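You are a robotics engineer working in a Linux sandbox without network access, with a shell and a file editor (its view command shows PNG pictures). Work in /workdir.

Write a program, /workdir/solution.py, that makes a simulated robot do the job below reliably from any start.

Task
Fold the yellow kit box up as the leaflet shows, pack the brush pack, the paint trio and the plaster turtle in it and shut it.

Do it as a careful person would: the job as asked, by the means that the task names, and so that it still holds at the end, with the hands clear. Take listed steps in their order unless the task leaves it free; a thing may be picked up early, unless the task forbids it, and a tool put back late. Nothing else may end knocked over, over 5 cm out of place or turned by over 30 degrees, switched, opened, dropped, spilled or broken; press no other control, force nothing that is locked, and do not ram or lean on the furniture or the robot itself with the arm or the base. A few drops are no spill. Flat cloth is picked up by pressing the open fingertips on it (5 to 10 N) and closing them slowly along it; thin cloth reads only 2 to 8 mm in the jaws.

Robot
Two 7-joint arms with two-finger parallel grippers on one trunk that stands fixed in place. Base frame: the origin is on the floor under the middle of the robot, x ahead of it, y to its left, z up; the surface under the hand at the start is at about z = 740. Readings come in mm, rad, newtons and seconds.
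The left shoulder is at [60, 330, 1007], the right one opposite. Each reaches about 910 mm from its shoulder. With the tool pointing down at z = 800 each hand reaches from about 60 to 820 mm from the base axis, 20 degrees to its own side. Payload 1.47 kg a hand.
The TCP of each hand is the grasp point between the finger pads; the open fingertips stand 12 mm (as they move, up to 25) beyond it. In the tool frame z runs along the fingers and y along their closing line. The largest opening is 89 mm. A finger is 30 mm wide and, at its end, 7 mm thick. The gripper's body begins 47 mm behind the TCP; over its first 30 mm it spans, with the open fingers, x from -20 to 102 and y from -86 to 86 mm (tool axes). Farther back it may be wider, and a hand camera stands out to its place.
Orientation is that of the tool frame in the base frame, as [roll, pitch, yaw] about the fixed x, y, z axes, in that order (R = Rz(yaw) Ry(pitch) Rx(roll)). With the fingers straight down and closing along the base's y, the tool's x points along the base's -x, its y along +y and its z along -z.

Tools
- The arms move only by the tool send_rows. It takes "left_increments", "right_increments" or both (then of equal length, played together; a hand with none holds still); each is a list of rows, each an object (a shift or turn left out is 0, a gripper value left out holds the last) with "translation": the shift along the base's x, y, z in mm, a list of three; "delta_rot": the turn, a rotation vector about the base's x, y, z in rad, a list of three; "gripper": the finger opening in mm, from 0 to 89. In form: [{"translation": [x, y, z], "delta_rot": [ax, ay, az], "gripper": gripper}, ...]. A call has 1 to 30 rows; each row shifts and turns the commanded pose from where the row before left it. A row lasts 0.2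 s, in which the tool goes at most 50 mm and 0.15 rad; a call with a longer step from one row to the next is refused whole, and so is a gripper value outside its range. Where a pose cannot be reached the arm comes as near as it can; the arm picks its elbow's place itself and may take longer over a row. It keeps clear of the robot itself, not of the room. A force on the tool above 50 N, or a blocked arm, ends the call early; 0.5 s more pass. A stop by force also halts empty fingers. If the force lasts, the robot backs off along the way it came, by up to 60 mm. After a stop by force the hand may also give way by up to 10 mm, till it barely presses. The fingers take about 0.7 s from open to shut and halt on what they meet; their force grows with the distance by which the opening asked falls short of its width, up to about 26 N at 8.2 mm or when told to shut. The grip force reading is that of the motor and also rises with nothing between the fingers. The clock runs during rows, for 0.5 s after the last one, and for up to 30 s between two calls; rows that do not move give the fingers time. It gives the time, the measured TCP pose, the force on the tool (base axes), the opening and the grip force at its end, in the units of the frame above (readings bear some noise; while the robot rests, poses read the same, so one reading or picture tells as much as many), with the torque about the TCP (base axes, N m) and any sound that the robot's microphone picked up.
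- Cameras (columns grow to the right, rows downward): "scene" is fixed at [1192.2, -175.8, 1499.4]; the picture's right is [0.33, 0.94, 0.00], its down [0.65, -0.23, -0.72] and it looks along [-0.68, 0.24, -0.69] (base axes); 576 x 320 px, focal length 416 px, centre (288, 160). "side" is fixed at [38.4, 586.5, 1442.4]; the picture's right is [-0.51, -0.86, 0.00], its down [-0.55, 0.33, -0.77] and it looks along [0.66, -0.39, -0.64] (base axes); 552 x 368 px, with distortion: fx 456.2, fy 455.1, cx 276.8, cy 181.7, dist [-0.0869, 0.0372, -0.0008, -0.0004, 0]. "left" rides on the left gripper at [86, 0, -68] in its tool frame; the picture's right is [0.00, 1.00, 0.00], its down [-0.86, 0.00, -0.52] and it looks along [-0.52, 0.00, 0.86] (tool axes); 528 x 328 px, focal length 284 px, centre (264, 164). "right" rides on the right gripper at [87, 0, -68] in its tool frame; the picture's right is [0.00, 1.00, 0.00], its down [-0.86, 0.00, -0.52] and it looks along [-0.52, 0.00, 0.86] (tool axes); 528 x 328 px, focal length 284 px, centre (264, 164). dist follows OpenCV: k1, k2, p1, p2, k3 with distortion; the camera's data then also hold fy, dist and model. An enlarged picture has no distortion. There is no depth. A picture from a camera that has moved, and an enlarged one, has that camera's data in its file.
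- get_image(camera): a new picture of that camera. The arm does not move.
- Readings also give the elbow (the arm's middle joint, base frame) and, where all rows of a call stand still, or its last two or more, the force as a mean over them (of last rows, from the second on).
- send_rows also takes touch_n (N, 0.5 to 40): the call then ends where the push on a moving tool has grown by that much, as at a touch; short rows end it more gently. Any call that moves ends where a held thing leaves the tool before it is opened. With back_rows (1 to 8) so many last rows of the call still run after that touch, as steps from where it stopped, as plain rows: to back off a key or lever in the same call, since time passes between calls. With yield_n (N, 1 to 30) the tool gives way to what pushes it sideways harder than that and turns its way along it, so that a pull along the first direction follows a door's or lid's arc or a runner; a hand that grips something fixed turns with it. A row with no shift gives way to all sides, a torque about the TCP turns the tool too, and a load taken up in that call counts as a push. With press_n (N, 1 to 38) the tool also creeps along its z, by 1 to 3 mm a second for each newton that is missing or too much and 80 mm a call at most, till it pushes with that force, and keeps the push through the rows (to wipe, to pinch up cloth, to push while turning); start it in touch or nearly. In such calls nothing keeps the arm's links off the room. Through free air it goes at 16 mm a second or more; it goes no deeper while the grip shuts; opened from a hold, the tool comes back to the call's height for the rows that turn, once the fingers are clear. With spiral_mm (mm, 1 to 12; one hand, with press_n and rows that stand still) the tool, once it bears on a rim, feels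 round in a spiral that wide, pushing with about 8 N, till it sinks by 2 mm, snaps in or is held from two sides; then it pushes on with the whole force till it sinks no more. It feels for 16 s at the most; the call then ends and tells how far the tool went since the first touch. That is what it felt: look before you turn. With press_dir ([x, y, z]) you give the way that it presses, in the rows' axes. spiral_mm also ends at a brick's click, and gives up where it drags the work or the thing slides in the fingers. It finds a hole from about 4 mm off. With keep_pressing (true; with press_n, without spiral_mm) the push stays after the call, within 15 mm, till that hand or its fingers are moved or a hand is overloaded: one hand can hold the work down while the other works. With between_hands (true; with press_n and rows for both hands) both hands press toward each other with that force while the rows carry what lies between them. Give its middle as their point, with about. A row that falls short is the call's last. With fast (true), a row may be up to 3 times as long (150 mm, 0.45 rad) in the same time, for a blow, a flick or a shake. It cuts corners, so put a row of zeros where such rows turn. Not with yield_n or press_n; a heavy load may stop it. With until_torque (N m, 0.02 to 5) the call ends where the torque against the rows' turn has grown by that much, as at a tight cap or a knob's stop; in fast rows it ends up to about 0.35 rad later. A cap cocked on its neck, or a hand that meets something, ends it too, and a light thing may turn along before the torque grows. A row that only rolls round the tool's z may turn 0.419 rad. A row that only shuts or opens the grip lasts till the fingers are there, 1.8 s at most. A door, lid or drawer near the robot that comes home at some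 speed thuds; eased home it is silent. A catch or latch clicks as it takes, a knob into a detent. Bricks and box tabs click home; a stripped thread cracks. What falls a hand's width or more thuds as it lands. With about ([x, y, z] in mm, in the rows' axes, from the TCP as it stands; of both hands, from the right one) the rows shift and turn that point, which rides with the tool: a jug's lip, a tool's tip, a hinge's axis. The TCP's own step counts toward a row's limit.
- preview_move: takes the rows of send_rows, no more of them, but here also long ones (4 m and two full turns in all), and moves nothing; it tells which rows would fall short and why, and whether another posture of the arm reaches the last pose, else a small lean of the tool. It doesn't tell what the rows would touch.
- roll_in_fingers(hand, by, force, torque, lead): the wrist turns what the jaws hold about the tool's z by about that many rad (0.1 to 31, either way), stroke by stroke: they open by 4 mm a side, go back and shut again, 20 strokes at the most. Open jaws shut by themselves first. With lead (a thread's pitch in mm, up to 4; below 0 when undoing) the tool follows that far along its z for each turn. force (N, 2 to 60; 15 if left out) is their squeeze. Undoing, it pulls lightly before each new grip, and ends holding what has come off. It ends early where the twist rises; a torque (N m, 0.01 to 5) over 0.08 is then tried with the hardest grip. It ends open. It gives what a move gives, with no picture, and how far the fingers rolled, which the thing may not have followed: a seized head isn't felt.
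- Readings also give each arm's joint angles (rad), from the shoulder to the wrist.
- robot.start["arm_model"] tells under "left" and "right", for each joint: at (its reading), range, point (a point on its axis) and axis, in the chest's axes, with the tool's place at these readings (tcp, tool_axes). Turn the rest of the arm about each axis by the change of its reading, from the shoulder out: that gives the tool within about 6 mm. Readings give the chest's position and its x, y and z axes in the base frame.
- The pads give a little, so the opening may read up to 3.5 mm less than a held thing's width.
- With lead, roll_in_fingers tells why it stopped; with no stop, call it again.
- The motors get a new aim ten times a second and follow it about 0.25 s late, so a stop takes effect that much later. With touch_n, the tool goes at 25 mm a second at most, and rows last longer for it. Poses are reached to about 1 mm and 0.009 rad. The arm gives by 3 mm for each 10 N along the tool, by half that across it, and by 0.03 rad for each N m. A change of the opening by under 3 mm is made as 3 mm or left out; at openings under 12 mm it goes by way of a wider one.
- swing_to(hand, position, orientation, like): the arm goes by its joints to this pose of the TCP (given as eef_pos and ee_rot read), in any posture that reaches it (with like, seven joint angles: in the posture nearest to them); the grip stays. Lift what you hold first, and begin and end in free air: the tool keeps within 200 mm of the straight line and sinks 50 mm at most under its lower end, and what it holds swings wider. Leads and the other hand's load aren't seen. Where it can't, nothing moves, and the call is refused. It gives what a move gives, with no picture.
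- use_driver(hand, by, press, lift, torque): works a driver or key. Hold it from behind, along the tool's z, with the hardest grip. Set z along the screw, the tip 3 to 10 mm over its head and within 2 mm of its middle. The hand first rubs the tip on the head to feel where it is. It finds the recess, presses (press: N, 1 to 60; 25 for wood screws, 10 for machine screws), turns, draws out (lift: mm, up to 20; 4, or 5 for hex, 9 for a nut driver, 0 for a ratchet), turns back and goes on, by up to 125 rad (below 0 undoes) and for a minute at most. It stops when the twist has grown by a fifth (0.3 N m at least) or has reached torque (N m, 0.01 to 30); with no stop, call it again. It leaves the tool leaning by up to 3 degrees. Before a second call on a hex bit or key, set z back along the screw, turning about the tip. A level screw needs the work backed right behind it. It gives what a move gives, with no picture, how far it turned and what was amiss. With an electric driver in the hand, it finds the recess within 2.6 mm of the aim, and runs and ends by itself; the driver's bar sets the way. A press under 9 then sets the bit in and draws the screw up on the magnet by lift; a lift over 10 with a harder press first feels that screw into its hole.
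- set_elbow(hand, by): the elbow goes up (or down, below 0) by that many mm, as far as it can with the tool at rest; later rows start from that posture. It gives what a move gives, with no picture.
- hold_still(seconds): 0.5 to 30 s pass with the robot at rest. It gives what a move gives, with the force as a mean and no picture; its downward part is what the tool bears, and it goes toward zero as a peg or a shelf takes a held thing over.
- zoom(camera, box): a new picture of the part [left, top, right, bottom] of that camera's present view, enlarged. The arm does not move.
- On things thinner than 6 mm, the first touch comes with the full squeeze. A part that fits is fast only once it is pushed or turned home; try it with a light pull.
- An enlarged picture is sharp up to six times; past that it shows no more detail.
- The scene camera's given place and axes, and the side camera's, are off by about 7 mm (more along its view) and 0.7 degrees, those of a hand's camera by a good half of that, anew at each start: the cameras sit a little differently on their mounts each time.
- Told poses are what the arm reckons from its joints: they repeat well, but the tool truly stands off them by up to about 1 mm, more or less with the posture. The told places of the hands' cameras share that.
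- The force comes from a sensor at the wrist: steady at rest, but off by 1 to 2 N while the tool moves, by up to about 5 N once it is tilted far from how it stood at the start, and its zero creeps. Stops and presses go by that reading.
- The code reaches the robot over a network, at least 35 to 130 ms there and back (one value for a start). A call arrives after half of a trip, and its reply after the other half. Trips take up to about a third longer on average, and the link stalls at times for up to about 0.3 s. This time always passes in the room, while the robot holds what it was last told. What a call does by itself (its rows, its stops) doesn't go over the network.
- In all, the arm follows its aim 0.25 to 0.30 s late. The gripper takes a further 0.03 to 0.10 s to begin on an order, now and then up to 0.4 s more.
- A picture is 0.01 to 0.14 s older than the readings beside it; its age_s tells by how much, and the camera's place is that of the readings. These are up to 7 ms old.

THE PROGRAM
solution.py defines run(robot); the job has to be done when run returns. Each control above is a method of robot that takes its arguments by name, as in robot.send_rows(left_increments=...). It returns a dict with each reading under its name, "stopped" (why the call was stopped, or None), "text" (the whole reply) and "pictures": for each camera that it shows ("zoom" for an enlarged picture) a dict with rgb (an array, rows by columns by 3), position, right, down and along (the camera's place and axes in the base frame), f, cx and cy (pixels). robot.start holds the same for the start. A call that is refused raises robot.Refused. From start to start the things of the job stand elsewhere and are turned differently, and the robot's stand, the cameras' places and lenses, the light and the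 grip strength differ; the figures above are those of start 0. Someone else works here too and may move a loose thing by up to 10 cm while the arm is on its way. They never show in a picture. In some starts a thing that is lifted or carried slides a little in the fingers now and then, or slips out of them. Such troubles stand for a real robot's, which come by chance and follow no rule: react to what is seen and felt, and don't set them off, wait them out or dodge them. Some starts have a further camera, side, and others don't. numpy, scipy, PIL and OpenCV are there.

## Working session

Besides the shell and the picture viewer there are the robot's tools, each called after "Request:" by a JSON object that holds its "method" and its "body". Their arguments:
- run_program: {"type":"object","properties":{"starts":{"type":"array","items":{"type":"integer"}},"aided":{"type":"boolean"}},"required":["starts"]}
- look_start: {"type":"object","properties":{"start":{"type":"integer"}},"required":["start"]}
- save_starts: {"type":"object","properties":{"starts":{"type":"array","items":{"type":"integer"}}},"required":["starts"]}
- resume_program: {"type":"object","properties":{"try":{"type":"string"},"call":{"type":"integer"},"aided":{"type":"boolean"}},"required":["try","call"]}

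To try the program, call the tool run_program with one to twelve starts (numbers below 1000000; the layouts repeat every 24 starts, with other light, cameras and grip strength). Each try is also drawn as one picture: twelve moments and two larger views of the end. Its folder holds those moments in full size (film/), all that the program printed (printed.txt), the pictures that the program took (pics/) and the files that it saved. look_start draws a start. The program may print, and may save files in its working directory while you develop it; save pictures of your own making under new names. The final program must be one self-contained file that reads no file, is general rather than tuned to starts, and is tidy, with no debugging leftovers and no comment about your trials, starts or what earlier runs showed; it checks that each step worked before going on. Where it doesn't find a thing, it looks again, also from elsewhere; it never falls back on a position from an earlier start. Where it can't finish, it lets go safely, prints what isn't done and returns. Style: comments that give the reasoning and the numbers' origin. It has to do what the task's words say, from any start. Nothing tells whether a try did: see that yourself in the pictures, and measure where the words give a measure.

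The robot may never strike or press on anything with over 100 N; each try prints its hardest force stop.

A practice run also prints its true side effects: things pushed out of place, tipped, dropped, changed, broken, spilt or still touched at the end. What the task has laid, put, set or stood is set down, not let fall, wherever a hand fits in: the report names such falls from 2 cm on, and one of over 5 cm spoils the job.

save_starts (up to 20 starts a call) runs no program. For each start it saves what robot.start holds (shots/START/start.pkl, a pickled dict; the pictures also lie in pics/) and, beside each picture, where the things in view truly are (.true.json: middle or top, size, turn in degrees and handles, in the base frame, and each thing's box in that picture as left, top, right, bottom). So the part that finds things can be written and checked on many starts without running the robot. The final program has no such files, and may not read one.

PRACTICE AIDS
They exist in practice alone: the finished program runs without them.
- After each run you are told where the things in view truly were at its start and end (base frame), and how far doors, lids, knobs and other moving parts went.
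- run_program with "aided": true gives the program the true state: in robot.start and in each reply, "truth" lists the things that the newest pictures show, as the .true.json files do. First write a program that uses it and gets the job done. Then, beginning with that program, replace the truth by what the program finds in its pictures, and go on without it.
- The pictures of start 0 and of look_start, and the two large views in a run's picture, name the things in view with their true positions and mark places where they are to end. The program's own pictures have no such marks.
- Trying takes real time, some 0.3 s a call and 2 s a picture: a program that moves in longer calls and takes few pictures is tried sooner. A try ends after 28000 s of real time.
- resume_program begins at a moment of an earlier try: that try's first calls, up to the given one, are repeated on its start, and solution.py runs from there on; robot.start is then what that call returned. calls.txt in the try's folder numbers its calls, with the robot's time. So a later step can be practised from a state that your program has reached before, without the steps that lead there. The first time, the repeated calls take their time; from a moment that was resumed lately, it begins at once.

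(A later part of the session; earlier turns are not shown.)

View /workdir/v/a.png

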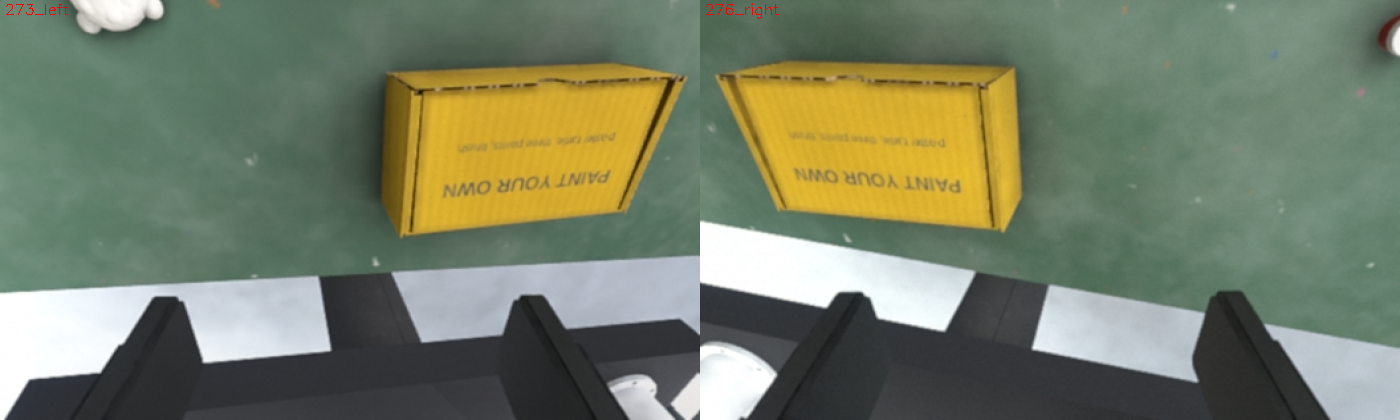

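```bash
cd /workdir; ls
```

```text
__pycache__
dev.py
e1.py
e10.py
e11.py
e12.py
e13.py
e14.py
e15.py
e16.py
e17.py
e18.py
e2.py
e3.py
e4.py
e5.py
e6.py
e7.py
e8.py
e9.py
film.py
lib.py
lr.py
lsim.py
lsim_old.py
mk.sh
ortho.py
p_fold.py
p_fold_old.py
p_move.py
pics
pp.sh
runs
sheet.py
shots
solution.py
start0
t1.py
t2.py
t3.py
t4.py
tl.py
v
```

```bash
cd /workdir; cat p_move.py; cat dev.py; cat mk.sh; cat pp.sh
```

```text
import re

import numpy as np
import cv2
from scipy.spatial.transform import Rotation as Rot

LEFT, RIGHT = 1, -1
NAME = {LEFT: 'left', RIGHT: 'right'}
TABLE = 740.0
CARD = 1.8


class Trouble(Exception):
    """A step could not be done."""


def cos(a):
    return np.cos(np.radians(a))


def sin(a):
    return np.sin(np.radians(a))


def wrap(a):
    return (a + 180) % 360 - 180


def turn2(v, a):
    v = np.asarray(v, float)
    return v @ np.array([[cos(a), sin(a)], [-sin(a), cos(a)]])


def fingertip(g):
    """How far the fingertips stand beyond the TCP: they ride on 55 mm links."""
    return np.sqrt(55 ** 2 - (g / 2 - 9) ** 2) - 29.8


def attitude(az, lean):
    return Rot.from_rotvec(np.radians([-lean[1], lean[0], 0])) * Rot.from_euler('xz', [180, az], degrees=True)


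def tcp_of(w):
    """A way point is [x, y, z, az, lean x, lean y, opening, pad]."""
    R = attitude(w[3], w[4:6])
    return w[:3] - R.apply([0, w[7] * w[6] / 2, fingertip(w[6])]), R


class Frame:
    def __init__(self, x=0., y=0., yaw=0.):
        self.xy, self.yaw = np.array([x, y], float), float(yaw)

    def out(self, p):
        return self.xy + turn2(p, self.yaw)

    def into(self, p):
        return turn2(np.asarray(p, float) - self.xy, -self.yaw)

    def way(self, side, X, Y, Z, az=0, lean=(0, 0), g=0, pad=0):
        return np.array([*self.out([X, side * Y]), TABLE + Z, side * az + self.yaw,
                         *turn2([lean[0], side * lean[1]], self.yaw), g, side * pad])


ROOM = Frame()


class Arms:
    def __init__(self, robot):
        self.robot, self.now = robot, robot.start
        self.at, self.aim, self.heard = {}, {}, ''
        for side in NAME:
            self.at[side] = np.array([0, 0, 0, side * 45, 0, 0, self.read(side, 'grip_width'), 0.])
            self.resync(side)

    def read(self, side, what):
        return np.asarray(self.now[f'{NAME[side]}_{what}'], float)

    def pose(self, side):
        return self.read(side, 'eef_pos'), Rot.from_euler('xyz', self.read(side, 'ee_rot'))

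    def measured(self, side):
        p, R = self.pose(side)
        w = self.at[side].copy()
        up = -R.apply([0, 0, 1])
        w[4:6] = up[:2] * np.degrees(np.arccos(np.clip(up[2], -1, 1))) / max(np.hypot(*up[:2]), 1e-9)
        x = (Rot.from_rotvec(np.radians([w[5], -w[4], 0])) * R).apply([1, 0, 0])
        w[3] += wrap(np.degrees(np.arctan2(x[1], x[0])) - w[3])
        w[:3] = p + R.apply([0, w[7] * w[6] / 2, fingertip(w[6])])
        return w

    def resync(self, side):
        self.at[side], self.aim[side] = self.measured(side), self.pose(side)
        self.at[side][6] += 1e-6

    def go(self, paths, step=45, turn=8, carrying=False, **options):
        tracks = {s: [] for s in paths}
        for i in range(max(len(p) for p in paths.values())):
            legs = {s: (tracks[s][-1] if tracks[s] else self.at[s], p[min(i, len(p) - 1)]) for s, p in paths.items()}
            n = 1
            while True:
                cut = {s: np.linspace(a, b, n + 1) for s, (a, b) in legs.items()}
                if all(self.short(c, step, turn) for c in cut.values()):
                    break
                n += 1
            for s in paths:
                tracks[s] += list(cut[s][1:])
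        done, count = 0, len(next(iter(tracks.values())))
        while done < count:
            rows = {NAME[s] + '_increments': [self.row(s, w) for w in track[done:done + 30]] for s, track in tracks.items()}
            self.now = self.robot.send_rows(**rows, **options)
            self.heard += self.now.get('heard', '')
            self.short_of = [f'{k}: {v}' for k, v in self.now.items() if 'reach' in k]
            stop = self.now['stopped'] or ''
            if stop or self.short_of:
                for s in NAME if stop else paths:
                    self.resync(s)
                if carrying or 'held thing' not in stop:
                    return False
                # Card that slides off the fingers counts as a lost load: go on with the row that was broken off.
                done += max(int(re.search(r'row (\d+)', stop).group(1)) - 1, 1)
                print('resume', done)
                return done >= count or self.go({s: track[done:] for s, track in tracks.items()}, step + 1, turn + .2, **options)
            done += 30
        return True

    def row(self, side, w):
        p, R = tcp_of(w)
        row = {'translation': (p - self.aim[side][0]).tolist(), 'delta_rot': (R * self.aim[side][1].inv()).as_rotvec().tolist()}
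        if w[6] != self.at[side][6]:
            row['gripper'] = round(float(w[6]), 2)
        self.at[side], self.aim[side] = w, (p, R)
        return row

    @staticmethod
    def short(ways, step, turn):
        poses = [tcp_of(w) for w in ways]
        return np.abs(ways[1, 3:6] - ways[0, 3:6]).max() < 30 and all(
            np.linalg.norm(q[0] - p[0]) <= step and np.degrees((q[1] * p[1].inv()).magnitude()) <= turn
            for p, q in zip(poses, poses[1:]))

    def swing(self, side, way):
        p, R = tcp_of(way)
        self.now = self.robot.swing_to(hand=NAME[side], position=p.tolist(), orientation=R.as_euler('xyz').tolist(),
                                       like=[0, -0.2, 0, 1.9, 0, 1.3, 0])
        self.at[side], self.aim[side] = np.r_[way[:6], self.at[side][6:]], (p, R)
        self.at[side][:3] = p + R.apply([0, 0, fingertip(self.at[side][6])])

    def move(self, side, *ways, **options):
        self.both({side: ways}, **options)

    def both(self, paths, **options):
        if not self.go(paths, **options):
            raise Trouble(f'a move was cut short ({self.now["stopped"] or self.short_of})')

    def raised(self, side, dz=0, z=None, g=None):
        w = self.at[side].copy()
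        w[2] = w[2] + dz if z is None else TABLE + z
        if g is not None:
            w[6] = g
        return w

    def grip(self, side, g):
        """Work the fingers with the TCP at rest."""
        self.now = self.robot.send_rows(**{NAME[side] + '_increments': [{'gripper': float(g)}]})
        w, (p, R) = self.at[side].copy(), self.aim[side]
        w[6] = g
        w[:3] = p + R.apply([0, w[7] * g / 2, fingertip(g)])
        self.at[side] = w


np.set_printoptions(precision=1, suppress=True, linewidth=200)
SH={'left front ear':'LFe','right front ear':'RFe','left back ear':'LBe','right back ear':'RBe','front wall':'F','back wall':'B','left outer wall':'LO','left wall top':'LT','left inner wall':'LI','right outer wall':'RO','right wall top':'RT','right inner wall':'RI','lid':'Lid','left lid wing':'LW','right lid wing':'RW','tuck flap':'Tk'}
class Dev(Job):
    def truth(s,r=None):
        t=(r or s.arms.now).get('truth') or []
        if isinstance(t,dict): t=t['things']
        return {x['name'].replace('yellow kit box ',''):x for x in t}
    def ang(s,r=None):
        t=s.truth(r); b=t.get('yellow kit box')
        return ' '.join(f"{SH[k]}={t[k]['now']:.0f}" for k in SH if k in t and abs(t[k]['now'])>=1.5)+(f" box={b['centre'][0]:.0f},{b['centre'][1]:.0f},{b['centre'][2]-741:.0f},{wrap(b['yaw']-90):.0f},{b['tilt']}" if b else '')
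    def note(s,*a):
        n=s.arms.now; snd=[f'{k}:{v}' for k,v in n.items() if 'sound' in k or 'hear' in k or 'micro' in k]
        print(f"{n['t']:.0f}",*a,'|',s.ang(),*snd)
        if hasattr(type(s.robot),'snap') and getattr(s,'snaps',1): s.robot.snap(str(a[0]))
    def locate(s):
        b=s.truth().get('yellow kit box') or s.truth(s.robot.get_image(camera='scene'))['yellow kit box']
        s.box=Frame(*b['centre'][:2],wrap(b['yaw']-90))
    def shot(s,P=None,w=420,cam='scene'):
        if hasattr(type(s.robot),'snap'): return
        if not hasattr(s,'cams'): s.cams={}
        if cam not in s.cams: s.cams[cam]=s.robot.start['pictures'].get(cam) or s.robot.get_image(camera=cam)['pictures'][cam]
        c=s.cams[cam]; P=np.array([*s.box.out([-30,0]),790]) if P is None else P
        d=P-c['position']; z=d@c['along']; x=c['cx']+c['f']*(d@c['right'])/z; y=c['cy']+c['f']*(d@c['down'])/z
        a=w/2*c['f']/z; H,W=c['rgb'].shape[:2]; b=a*H/W; x=np.clip(x,a,W-a); y=np.clip(y,b,H-b)
        r=s.robot.zoom(camera=cam,box=[int(x-a),int(y-b),int(x+a),int(y+b)]); print('   shot',s.ang(r))
def run(robot):
    import traceback
    j=Dev(robot)
    try: main(j,j.arms)
    except Exception as e: print('ERR',[f'{f.name}:{f.lineno}' for f in traceback.extract_tb(e.__traceback__)][1:],repr(e))
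#!/bin/bash
cat "$@" > /workdir/solution.py; python3 -m py_compile /workdir/solution.py
#!/bin/bash
# print the log of the last run (or run $1) without the side wall angles
d=$( [ -n "$1" ] && ls -d runs/$1* | head -1 || ls -dt runs/* | head -1); sed -E 's/[LR][FB]e=[-0-9]+ //g; s/[LR][OTI]=[-0-9]+ //g' $d/printed.txt | grep -v '^   shot' | cut -c1-220
```

```bash
cd /workdir; cat p_fold.py; cat e12.py; cat e17.py
```

```text
UP = np.eye(8)[2]
SHOULDER = {s: np.array([60., s * 330]) for s in NAME}
TILT = 18
MIDDLE = np.array([-42., 0.])
SPOTS = [((0, 125), (0, -125)), ((78, 110), (-162, -103)), ((78, -110), (-162, 103)), ((82, 0), (-232, 0))]


class Job:
    def __init__(self, robot):
        self.robot, self.arms = robot, Arms(robot)
        self.box = None
        self.work_x = 510
        self.near_x = 485
        self.test = True

    def note(self, *a):
        pass

    def rest(self, side, z=230):
        return ROOM.way(side, 430, 380, z, 0, (0, 20), 0)

    def hold(self, s, X=0, Y=130, lean=48, via=60, force=26):
        """Pin the blank to the table with the shut fingers, till `unhold`."""
        a, b = self.arms, self.box
        way = b.way(s, X, Y, CARD + 6.5 * sin(lean), 0, (0, lean))
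        a.move(s, b.way(s, X, Y + 30, via, 0, (0, lean)), way + 9 * UP)
        self.press(s, way, force)

    def hold_inside(self, s):
        a = self.arms
        way = self.box.way(s, 8, 50, CARD + 15 * sin(14), 90, (4, 14))
        a.move(s, self.box.way(s, 20, 110, 110, 90, (4, 14)), self.box.way(s, 12, 55, 75, 90, (4, 14)), way + 9 * UP)
        self.press(s, way, 26)

    def leave_inside(self, s):
        self.unhold(s)
        self.arms.move(s, self.box.way(s, 12, 55, 80, 90, (4, 14)), self.box.way(s, 30, 170, 120, 60, (0, 25)))

    def press(self, s, way, force):
        a = self.arms
        # The arm gives way outward as it presses; aiming back toward the shoulder keeps the push upright.
        out = way[:2] - SHOULDER[s]
        push = np.r_[-.36 * out / np.linalg.norm(out), -1]
        a.move(s, way, way + np.r_[force / 4 * push, np.zeros(5)], step=9)
        a.now = self.robot.send_rows(**{NAME[s] + '_increments': [{}] * 4}, press_n=force, keep_pressing=True,
                                     press_dir=(push / np.linalg.norm(push)).tolist())
        self.note('hold', a.read(s, 'wrist_force'), a.measured(s)[:3] - way[:3])

    def unhold(self, s):
        a = self.arms
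        a.now = self.robot.send_rows(**{NAME[s] + '_increments': [{'translation': [0, 0, 12]}] * 2})
        a.resync(s)

    def stroke(self, goal):
        """Slide and turn the flat blank toward `goal`, with a fingertip of each hand on it."""
        a, b = self.arms, self.box
        want = wrap(goal.yaw - b.yaw)
        best = None
        for pair in SPOTS + [p[::-1] for p in SPOTS]:
            d = b.out(pair[0]) - b.out(pair[1])
            axis = wrap(np.degrees(np.arctan2(d[1], d[0])) - 90)
            turn = np.clip(axis + want, -55, 55) - axis
            score = abs(want - turn) + .05 * max(abs(axis), abs(axis + turn))
            if abs(axis) <= 55 and (best is None or score < best[0]):
                best = score, pair, turn
        _, pair, turn = best
        m0, m1 = b.out(MIDDLE), goal.out(MIDDLE)
        if abs(want - turn) > 1:
            m1 = m1 - [45, 0]
        frames = [Frame(*(m0 + t * (m1 - m0) - turn2(MIDDLE, b.yaw + t * turn)), b.yaw + t * turn) for t in np.linspace(0, 1, 9)]
        ways = {}
        for s, spot in zip((LEFT, RIGHT), pair):
            line = np.array([f.out(spot) for f in frames])
            far = np.linalg.norm(line - [60, s * 330], axis=1).max()
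            lean = np.array([-np.clip((far - 600) / 7, 0, 25), s * 15])
            low = CARD + 13 * sin(-lean[0]) + 6.5 * sin(15)
            ways[s] = [np.array([*p, TABLE + low - 4.5, 0, *lean, 0, 0]) for p in line]
        up = np.array([0, 0, 1, 0, 0, 0, 0, 0])
        a.both({s: [w[0] + 110 * up, w[0] + 14 * up] for s, w in ways.items()})
        a.both({s: w[:1] for s, w in ways.items()}, step=9)
        self.note('press', a.read(LEFT, 'wrist_force'), a.read(RIGHT, 'wrist_force'), pair, turn)
        a.both({s: w[1:] for s, w in ways.items()}, step=11)
        a.both({s: [w[-1] + 12 * up, w[-1] + 110 * up] for s, w in ways.items()})
        self.box = frames[-1]
        self.note('stroke', self.box.xy, self.box.yaw)

    def pry(self, s, way, L):
        """Lift the free edge of a flat flap of length L by friction, till its crease keeps it off the table.

        way(r, z, lean, tilt) places the middle of a pad's lower edge, r from the crease and z over the table.
        """
        a = self.arms

        def corner(r, z):
            return way(r, z + 14.7 * sin(TILT), 4, TILT)
        origin = corner(0, 0)[:3]
        outward = corner(1, 0)[:3] - origin
        away = origin[:2] - SHOULDER[s]
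        rise = 2.2 * outward[:2] @ away / np.linalg.norm(away)
        a.move(s, corner(L + 6, 90), corner(L + 6, 10))
        a.resync(s)
        a.move(s, corner(L + 6, -1.5), step=8)
        low = a.measured(s)[2] - origin[2]
        self.note('down', low, a.read(s, 'wrist_force'))
        a.move(s, corner(L + 1, low - 2), corner(L - 5.5, low - 2 - rise), step=4)
        off = np.clip((a.measured(s)[:3] - origin) @ outward - L, -2.5, 2.5)
        self.note('at edge', off, a.read(s, 'wrist_force'))
        arc = [(t, L - 6.5 + t / 26) for t in (0, 0, 2, 4, 6, 9, 12, 15, 19, 24, 30, 38, 48, 58)]
        a.move(s, *[corner(off + r * cos(t), r * sin(t) + low - rise - 1.5 * (t == 0)) for t, r in arc])
        self.note('lifting', a.read(s, 'wrist_force'))
        a.move(s, corner(L * cos(50) + 8, L * sin(58) + 4), corner(L + 10, 34))

    def stand(self, s, way, L, depth):
        """Push a pried flap up to 78 degrees, with the pad behind it `depth` mm below its edge."""
        arc = [way(L + 8, 4, 4)]
        for t in (12, 20, 30, 40, 50, 60, 70, 78):
            h = 7 + (depth - 7) * np.clip((t - 30) / 48, 0, 1)
            lean = min(4 + t / 4, 12)
            arc.append(way((L - 1.5) * cos(t) - h * sin(lean) + sin(t), 1 + L * sin(t) - h * cos(lean), lean))
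        self.arms.move(s, *arc)
        self.note('stood', self.arms.read(s, 'wrist_force'))

    def wait(self, seconds):
        self.arms.now = self.robot.hold_still(seconds=seconds)
        self.arms.heard += self.arms.now.get('heard', '')

    def overbend(self, s, way):
        """Hold a long wall at 154 degrees, whatever the arm gives; way(t) puts the fingertip on the wall at t degrees."""
        a, t = self.arms, 154
        along = way(155)[:3] - way(154)[:3]
        for _ in range(3):
            a.move(s, way(t), step=6)
            missing = (way(153)[:3] - a.measured(s)[:3]) @ along / (along @ along)
            self.note('over', missing, a.read(s, 'wrist_force'))
            if missing < 1.5:
                break
            t += min(missing, 3)
        self.wait(5)
        self.note('overbent', a.read(s, 'wrist_force'))

    def back_wall(self):
        a, b, s = self.arms, self.box, RIGHT

        def tuck(r, z, lean, tilt=0):
            return b.way(s, -209.6 - r, 0, z, 90, (-lean, tilt), 60, -1)
        self.hold(LEFT, -135, 30, 40, 100, 28)
        self.pry(s, tuck, 50.3)
        self.stand(s, tuck, 50.3, 25)

        def carry(t, g=0):
            # Back wall and lid stand t degrees over the table; the fingertips are 25 mm from the tuck's crease.
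            flap = 78 + t / 7
            X = -52 - 157.6 * cos(t) - 25 * cos(flap) - 1
            return b.way(s, X, 0, 1 + 157.6 * sin(t) + 25 * sin(flap), 90, (flap - 90, 0), g, -1)
        a.move(s, *[carry(0, g) for g in (45, 30, 15, 0, 0, 0)])
        self.note('pinched', a.read(s, 'wrist_force'), a.read(s, 'grip_width'))
        self.unhold(LEFT)
        a.move(LEFT, b.way(LEFT, -110, 170, 50, 0, (0, 45)))
        self.box = b = Frame(self.work_x, 0, 0)
        a.both({s: [carry(8)], LEFT: [b.way(LEFT, 15, 170, 50, 0, (0, 45))]}, step=25)
        self.hold(LEFT, 15, via=30)
        self.note('pulled', a.read(s, 'wrist_force'))
        a.move(s, *[carry(t) for t in range(16, 121, 8)])
        self.wait(4)
        self.note('taut', a.read(s, 'wrist_force'))
        a.move(s, *[carry(t) for t in range(110, 69, -8)], carry(68, 40) * [1, 1, 1, 1, 1, 1, 1, 0], carry(68, 40) + 40 * UP)
        self.note('let go', a.read(s, 'wrist_force'))
        a.move(s, a.raised(s, z=225))

    def pry_front(self):
        a, b, s = self.arms, self.box, RIGHT
        self.unhold(LEFT)
        self.hold(LEFT, 5, 35, 48, 70, 28)
        a.move(s, b.way(s, 20, 20, 225, 90, g=50), b.way(s, 100, 20, 150, 90, g=50))
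        self.pry(s, lambda r, z, lean, tilt: b.way(s, 52 + r, 9, z, 90, (lean, tilt), 50, 1), 55)
        a.move(s, b.way(s, 90, 40, 150, 45))
        self.unhold(LEFT)
        a.move(LEFT, b.way(LEFT, 5, 100, 70, 0, (0, 48)))

    def behind(self, s, end, t, r=44):
        # The narrow side of the shut fingers is on the wall's outside, r from its crease, beside the thumb notch.
        return self.box.way(s, end * (67 + r * cos(t)), 30, r * sin(t) - cos(t) - 1.6, 0, (end * np.clip(50 - t / 2, 10, 10 + 12 * (end < 0)), 0))

    def seat(self, s):
        a, b = self.arms, self.box
        a.move(s, b.way(s, 95, 120, 90), self.behind(s, 1, 60, 80), self.behind(s, 1, 60), self.behind(s, 1, 80))
        a.move(s, self.behind(s, 1, 96), step=8)
        self.note('seat front', a.read(s, 'wrist_force'))
        a.move(s, self.behind(s, 1, 70), self.behind(s, 1, 70, 90), b.way(s, 40, 200, 140), b.way(s, -140, 200, 140), self.behind(s, -1, 60, 150), self.behind(s, -1, 75, 142))
        a.move(s, self.behind(s, -1, 97, 142), step=15)
        self.note('seat back', a.read(s, 'wrist_force'))
        a.move(s, self.behind(s, -1, 65, 142), b.way(s, -130, 200, 140), b.way(s, 0, 220, 120))
        self.note('seated')

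    def long_walls(self):
        a, b, s = self.arms, self.box, RIGHT

        def push(end, t, r=44):
            return self.behind(s, end, t, r)
        self.hold(LEFT, 0, 138, via=50)
        a.move(s, push(-1, 90, 240), push(-1, 55, 275), push(-1, 35, 230), push(-1, 38, 170), push(-1, 45, 142))
        self.note('behind', a.read(s, 'wrist_force'))
        a.move(s, *[push(-1, t, 142) for t in range(54, 135, 8)], push(-1, 134, 100), push(-1, 138, 60), push(-1, 140))
        self.overbend(s, lambda t: push(-1, t))
        a.move(s, push(-1, 138, 60), push(-1, 130, 100), *[push(-1, t, 142) for t in range(122, 69, -13)], push(-1, 75, 250))
        self.note('back done', a.read(s, 'wrist_force'))
        a.move(s, b.way(s, 30, 30, 235), b.way(s, 70, 30, 130), push(1, 30, 75), push(1, 5, 62))
        a.move(s, *[push(1, t, r) for t, r in ((8, 52), (20, 48), (35, 45))], *[push(1, t) for t in range(50, 141, 15)], step=15)
        self.overbend(s, lambda t: push(1, t))
        a.move(s, *[push(1, t) for t in range(140, 79, -15)], push(1, 80) + 70 * UP)
        self.note('front done')

    def ears(self, s):
        a, b = self.arms, self.box
        for end in (-1, 1):
            def way(X, Y, back, Z=13):
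                return b.way(s, end * X, Y, Z, 0, (end * back, 53))
            a.move(s, way(45, 175, 0, 50), way(100, 165, 14, 20), way(98, 128, 14))
            arc = [way(68, 131, 14), way(47, 127, 14), way(30, 113, 8), way(11, 95, 0), way(11, 80, 0), way(15, 66, 0), way(26, 57, min(0, 8 * end))]
            a.move(s, *arc, step=15)
            self.note('ear', end, a.read(s, 'wrist_force'))
            self.wait(3)
            a.move(s, *arc[-2:2:-1], way(11, 135, 0, 35))
            self.note('   let go')
        self.note('ears')

    def side_wall(self, s):
        a, b = self.arms, self.box

        def way(Y, Z, lean, g, tilt=5):
            return b.way(s, 8, Y, Z, 0, (tilt, lean), g, -1)

        def flap(r, z, lean, tilt=5):
            return way(151.7 + r, z, lean, 50, tilt)

        def carry(t, g=0):
            # The outer wall stands t degrees over the table, the inner one d.
            d = 76 + 14 * t / 90
            mid = t + (d - t) / 5
            return way(91.8 + 56 * cos(t) + 4.9 * cos(mid), 1 + 56 * sin(t) + 4.9 * sin(mid), 90 - d, g)
        self.pry(s, flap, 53.6)
        self.stand(s, flap, 53.6, 42)
        a.move(s, *[carry(10, g) for g in (35, 20, 5, 0, 0, 0)])
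        self.note('pinched', a.read(s, 'wrist_force'), a.read(s, 'grip_width'))
        a.move(s, *[carry(t) for t in range(20, 91, 10)])
        self.note('outer up', a.read(s, 'wrist_force'))
        a.move(s, *[carry(90, g) for g in (15, 30, 45, 60, 75)])
        self.note('open', a.read(s, 'wrist_force'))
        for Y, Z, lean in ((86, 69, 5), (80, 66, 10), (74, 62, 15), (68, 57, 20), (63, 50, 20), (59, 42, 20), (57, 34, 20)):
            a.move(s, way(Y, Z, lean, 75))
            self.note('over', Y, a.read(s, 'wrist_force'))
        self.wait(2)
        a.move(s, way(58, 60, 22, 85), way(75, 85, 26, 85), way(105, 85, 30, 85), way(135, 62, 35, 85), way(148, 40, 35, 85), way(135, 22, 35, 85))
        self.note('behind', a.read(s, 'wrist_force'))
        a.move(s, *[way(90.8 + 46 * cos(t) + sin(t), 1 + 46 * sin(t) - cos(t), 35 + t / 9, 85) for t in (40, 60, 75, 90)], step=15)
        self.note('upright', a.read(s, 'wrist_force'))
        a.move(s, way(91.8, 48, 47, 68), way(91.8, 48, 47, 50), step=15)
        self.note('narrow', a.read(s, 'wrist_force'))
        a.move(s, way(91.8, 46, 22, 42), way(91.8, 39, 5, 34), way(91.8, 29, 0, 26), step=8)
        self.note('rolled', a.read(s, 'wrist_force'))

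        def palm(Z, g):
            return b.way(s, -26, 91.8, Z, 0, (37, 0), g, -1)
        a.move(s, palm(31, 26), palm(33, 20), palm(35, 14), palm(35, 14), step=12)
        self.note('tilted', a.read(s, 'wrist_force'))
        a.heard = ''
        Z = 6
        for g in (14, 14, 0, 0, 12, 12, 0, 0, 12, 12, 0, 0, 12, 12):
            w = palm(Z, g)
            w[:2] -= (22 - Z) * .2 * (w[:2] - SHOULDER[s]) / np.linalg.norm(w[:2] - SHOULDER[s])
            a.move(s, *[w] * 7, step=8)
            self.note('palm', Z, g, a.read(s, 'wrist_force'), a.read(s, 'grip_width'), a.heard)
            if a.heard.count('click') >= 2:
                break
            Z = max(Z - np.clip((32 - a.read(s, 'wrist_force')[2]) / 2, -3, 5), -14)
        w[6] = 12
        a.move(s, w + 4 * UP, w + 4 * UP, w + 8 * UP)
        a.move(s, palm(28, 12), step=10)
        a.move(s, *[b.way(s, -26, 88.3, 28, 0, (37, 0), 26)] * 2, b.way(s, 5, 88.3, 85, 0, (20, 0), 26))
        self.note('locked', a.heard)

    def pinch_wing(self, s):
        """Hold the upright lid from the side, across the wing's crease."""
        def way(out, g):
            return self.box.way(s, -53, 72 + out * sin(60), 110 + out * cos(60), 90, (0, 60), g)
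        self.arms.move(s, way(110, 40), way(75, 40), way(0, 40), *[way(0, g) for g in (20, 0, 0, 0)])
        self.note('wing held', self.arms.read(s, 'wrist_force'), self.arms.read(s, 'grip_width'))
        return [way(0, 20), way(0, 40), way(0, 40), way(90, 40)]

    def on_tuck(self, s, t, r, g=60):
        # The front fingertip is on the tuck, r from its crease, and the tuck is bent by t degrees.
        X = -53 + r * sin(t) - cos(t) - 6.5 * np.clip(2 * cos(t), 0, 1) + 1.5 * (t > 170)
        return self.box.way(s, X, 8, 158.4 + r * cos(t) + 4 * sin(t) + (t > 170), 90, (0, 15), g, 1)

    def bend_tuck(self, s, start, r):
        a = self.arms
        first = self.on_tuck(s, start, r)
        a.move(s, np.r_[first[:2], TABLE + 235, first[3:]], first)
        a.move(s, *[self.on_tuck(s, t, r, min(60, 195 - t * 1.2)) for t in np.linspace(start, 135, (135 - start) // 10)], step=15)
        self.note('tuck bent', a.read(s, 'wrist_force'))

    def clamp(self, s):
        a = self.arms
        a.move(s, self.on_tuck(s, 138, 25, 21), self.on_tuck(s, 158, 25, 12), *[self.on_tuck(s, 180, 25, 0)] * 3)
        self.note('clamped', a.read(s, 'wrist_force'), a.read(s, 'grip_width'))

    def leave_tuck(self, s):
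        a = self.arms
        a.move(s, *[self.on_tuck(s, t, 36) for t in (120, 105, 90, 70, 45)], self.on_tuck(s, 45, 36) + 40 * UP)
        self.note('tuck free', a.read(s, 'wrist_force'))

    def hold_wall(self, s):
        def way(Z, g):
            return self.box.way(s, 15, 88.3, Z, 0, (34, 0), g)
        a = self.arms
        a.move(s, self.box.way(s, 45, 150, 110, 0, (30, 15), 30), self.box.way(s, 38, 88.3, 78, 0, (34, 0), 30), way(39, 30), *[way(39, g) for g in (15, 0, 0, 0)])
        self.box = Frame(self.near_x, self.box.xy[1], 0)
        a.move(s, way(39, 0), way(35, 0), step=15)
        self.note('wall held', a.read(s, 'wrist_force'), a.read(s, 'grip_width'))
        return [way(38, 0), way(38, 20), way(38, 30), way(38, 30), self.box.way(s, 36, 88.3, 66, 0, (34, 0), 30),
                self.box.way(s, 56, 90, 74, 0, (34, 12), 30), self.box.way(s, 60, 180, 100, 0, (30, 20), 30)]

    def wing(self, s):
        a, b = self.arms, self.box

        def way(X, Y, back, Z=100):
            return b.way(s, -1 - X, Y - 6, Z, 0, (-back, 53))
        a.move(s, way(20, 210, 0, 130), way(100, 175, 14), way(98, 128, 14))
        arc = [way(68, 131, 14), way(47, 127, 14), way(30, 113, 8), way(11, 95, 0), way(11, 80, 0), way(15, 66, 0), way(28, 58, -8)]
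        a.move(s, *arc, step=15)
        self.note('wing', a.read(s, 'wrist_force'))
        self.wait(3)
        a.move(s, *arc[-2:2:-1], way(5, 150, 0, 120))
        self.note('   let go')

    def shut(self, s, release):
        a, b = self.arms, self.box

        def vee(t, bend):
            # The lid is t degrees from upright, the tuck bent by `bend`; a fingertip is on each, 28 mm from their crease.
            v = 180 - bend
            lean, deep = t - v / 2, 28 * cos(v / 2) - 4
            return b.way(s, -52 + 101.4 * sin(t) - deep * sin(lean), 22, 57.5 + 101.4 * cos(t) - deep * cos(lean),
                         90 + lean / 7.5, (lean, 15), 56 * sin(v / 2) + 2)

        def top(t, lean, g):
            return b.way(s, -52 + 73 * sin(t) - cos(t), 22, 62 + 73 * cos(t), 90 + lean / 7.5, (lean, 15), g, -1)
        first = vee(0, 60)
        first[3:6] = vee(0, 120)[3:6]
        first = b.way(s, -60, 22, 185, 86, (-30, 15), 60)
        a.move(s, b.way(s, -70, 150, 215, 60, (-10, 25), 60), b.way(s, -75, 22, 215, 86, (-30, 15), 60))

        def front(t, g):
            return b.way(s, -52 + 28 * sin(t) - cos(t), 22, 159.4 + 28 * cos(t) + 3, 86, (-30, 15), g, 1)
        a.move(s, front(40, 60), front(60, 56), front(80, 48), front(95, 41), front(110, 36), step=10)
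        self.note('tuck bent', a.read(s, 'wrist_force'))
        a.at[s] = a.at[s] * [1, 1, 1, 1, 1, 1, 1, 0]
        for t in range(0, 34, 11):
            a.move(s, vee(t, 122), step=10)
            self.note('vee', t, a.read(s, 'wrist_force'))
        a.move(-s, *release)
        for t in (40, 46, 52, 59, 65, 71):
            a.move(s, vee(t, 122), step=8)
            self.note('vee', t, a.read(s, 'wrist_force'))
        a.move(s, top(72, 38, 32), top(73, 22, 48), top(75, 5, 60), step=10)
        self.note('opened', a.read(s, 'wrist_force'))
        for t in (80, 85, 89, 92, 95, 98):
            a.move(s, top(t, -5, 60), step=6)
            self.note('top', t, a.read(s, 'wrist_force'))
        self.wait(4)
        a.move(s, a.raised(s, 15), a.raised(s, 100))
        self.note('shut', a.heard)
def main(j,a):
    n0=j.note
    def note(*x):
        n0(*x)
        if x[0] in('back done','locked'): j.shot()
        if x[0]=='stood' and np.linalg.norm(x[1])<.7: raise Trouble('flat')
        if x[0]=='back done' and j.truth().get('back wall',{'now':90})['now']<70: raise Trouble('back')
        if x[0]=='lifting' and np.linalg.norm(x[1][:2])<2 and not hasattr(type(j.robot),'snap'): raise Trouble('pry')
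    j.note=note
    j.locate()
    a.move(RIGHT,j.rest(RIGHT))
    j.back_wall(); j.locate(); j.pry_front()
    j.locate()
    j.long_walls(); j.locate()
    j.unhold(LEFT); a.move(LEFT,j.box.way(LEFT,0,170,110,30,(0,30))); j.locate(); j.hold_inside(LEFT)
    if hasattr(type(j.robot),'snap'): j.robot.save('/tmp/s_ears.pkl')
    j.ears(RIGHT); j.locate()
    j.leave_inside(LEFT); a.move(RIGHT,j.box.way(RIGHT,0,170,110,30,(0,30))); j.locate(); j.hold_inside(RIGHT)
    j.ears(LEFT); j.locate()
    j.seat(LEFT); j.locate()
    if hasattr(type(j.robot),'snap'): j.robot.save('/tmp/s_side.pkl')
    j.side_wall(LEFT)
    j.locate(); j.leave_inside(RIGHT); a.move(LEFT,j.box.way(LEFT,20,110,110,60,(4,14))); j.locate(); j.hold_inside(LEFT); j.locate()
    j.side_wall(RIGHT)
    j.leave_inside(LEFT); a.move(RIGHT,j.rest(RIGHT)); j.note('end'); j.shot()
def main(j,a):
    loc=hasattr(type(j.robot),'snap')
    j.locate()
    if loc: j.robot.eye=np.array([330,-300,100]); j.robot.at=[0,0,100]; j.robot.f=550
    for s in NAME: a.at[s][3]=0; a.resync(s)
    back=j.pinch_wing(LEFT)
    j.bend_tuck(RIGHT,-15,36); j.wait(3); j.leave_tuck(RIGHT)
    a.both({LEFT:back+[j.box.way(LEFT,-20,220,160,30,(0,50))],RIGHT:[a.at[RIGHT]]*3+[j.box.way(RIGHT,40,150,220,40,(10,15),30)]})
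    j.locate(); back=j.hold_wall(RIGHT); j.wing(LEFT); a.move(RIGHT,*back)
    j.locate(); back=j.hold_wall(LEFT); j.wing(RIGHT)
    if loc: j.locate()
    j.shut(RIGHT,back); a.move(RIGHT,j.rest(RIGHT)); j.wait(5); j.note('shut')
```

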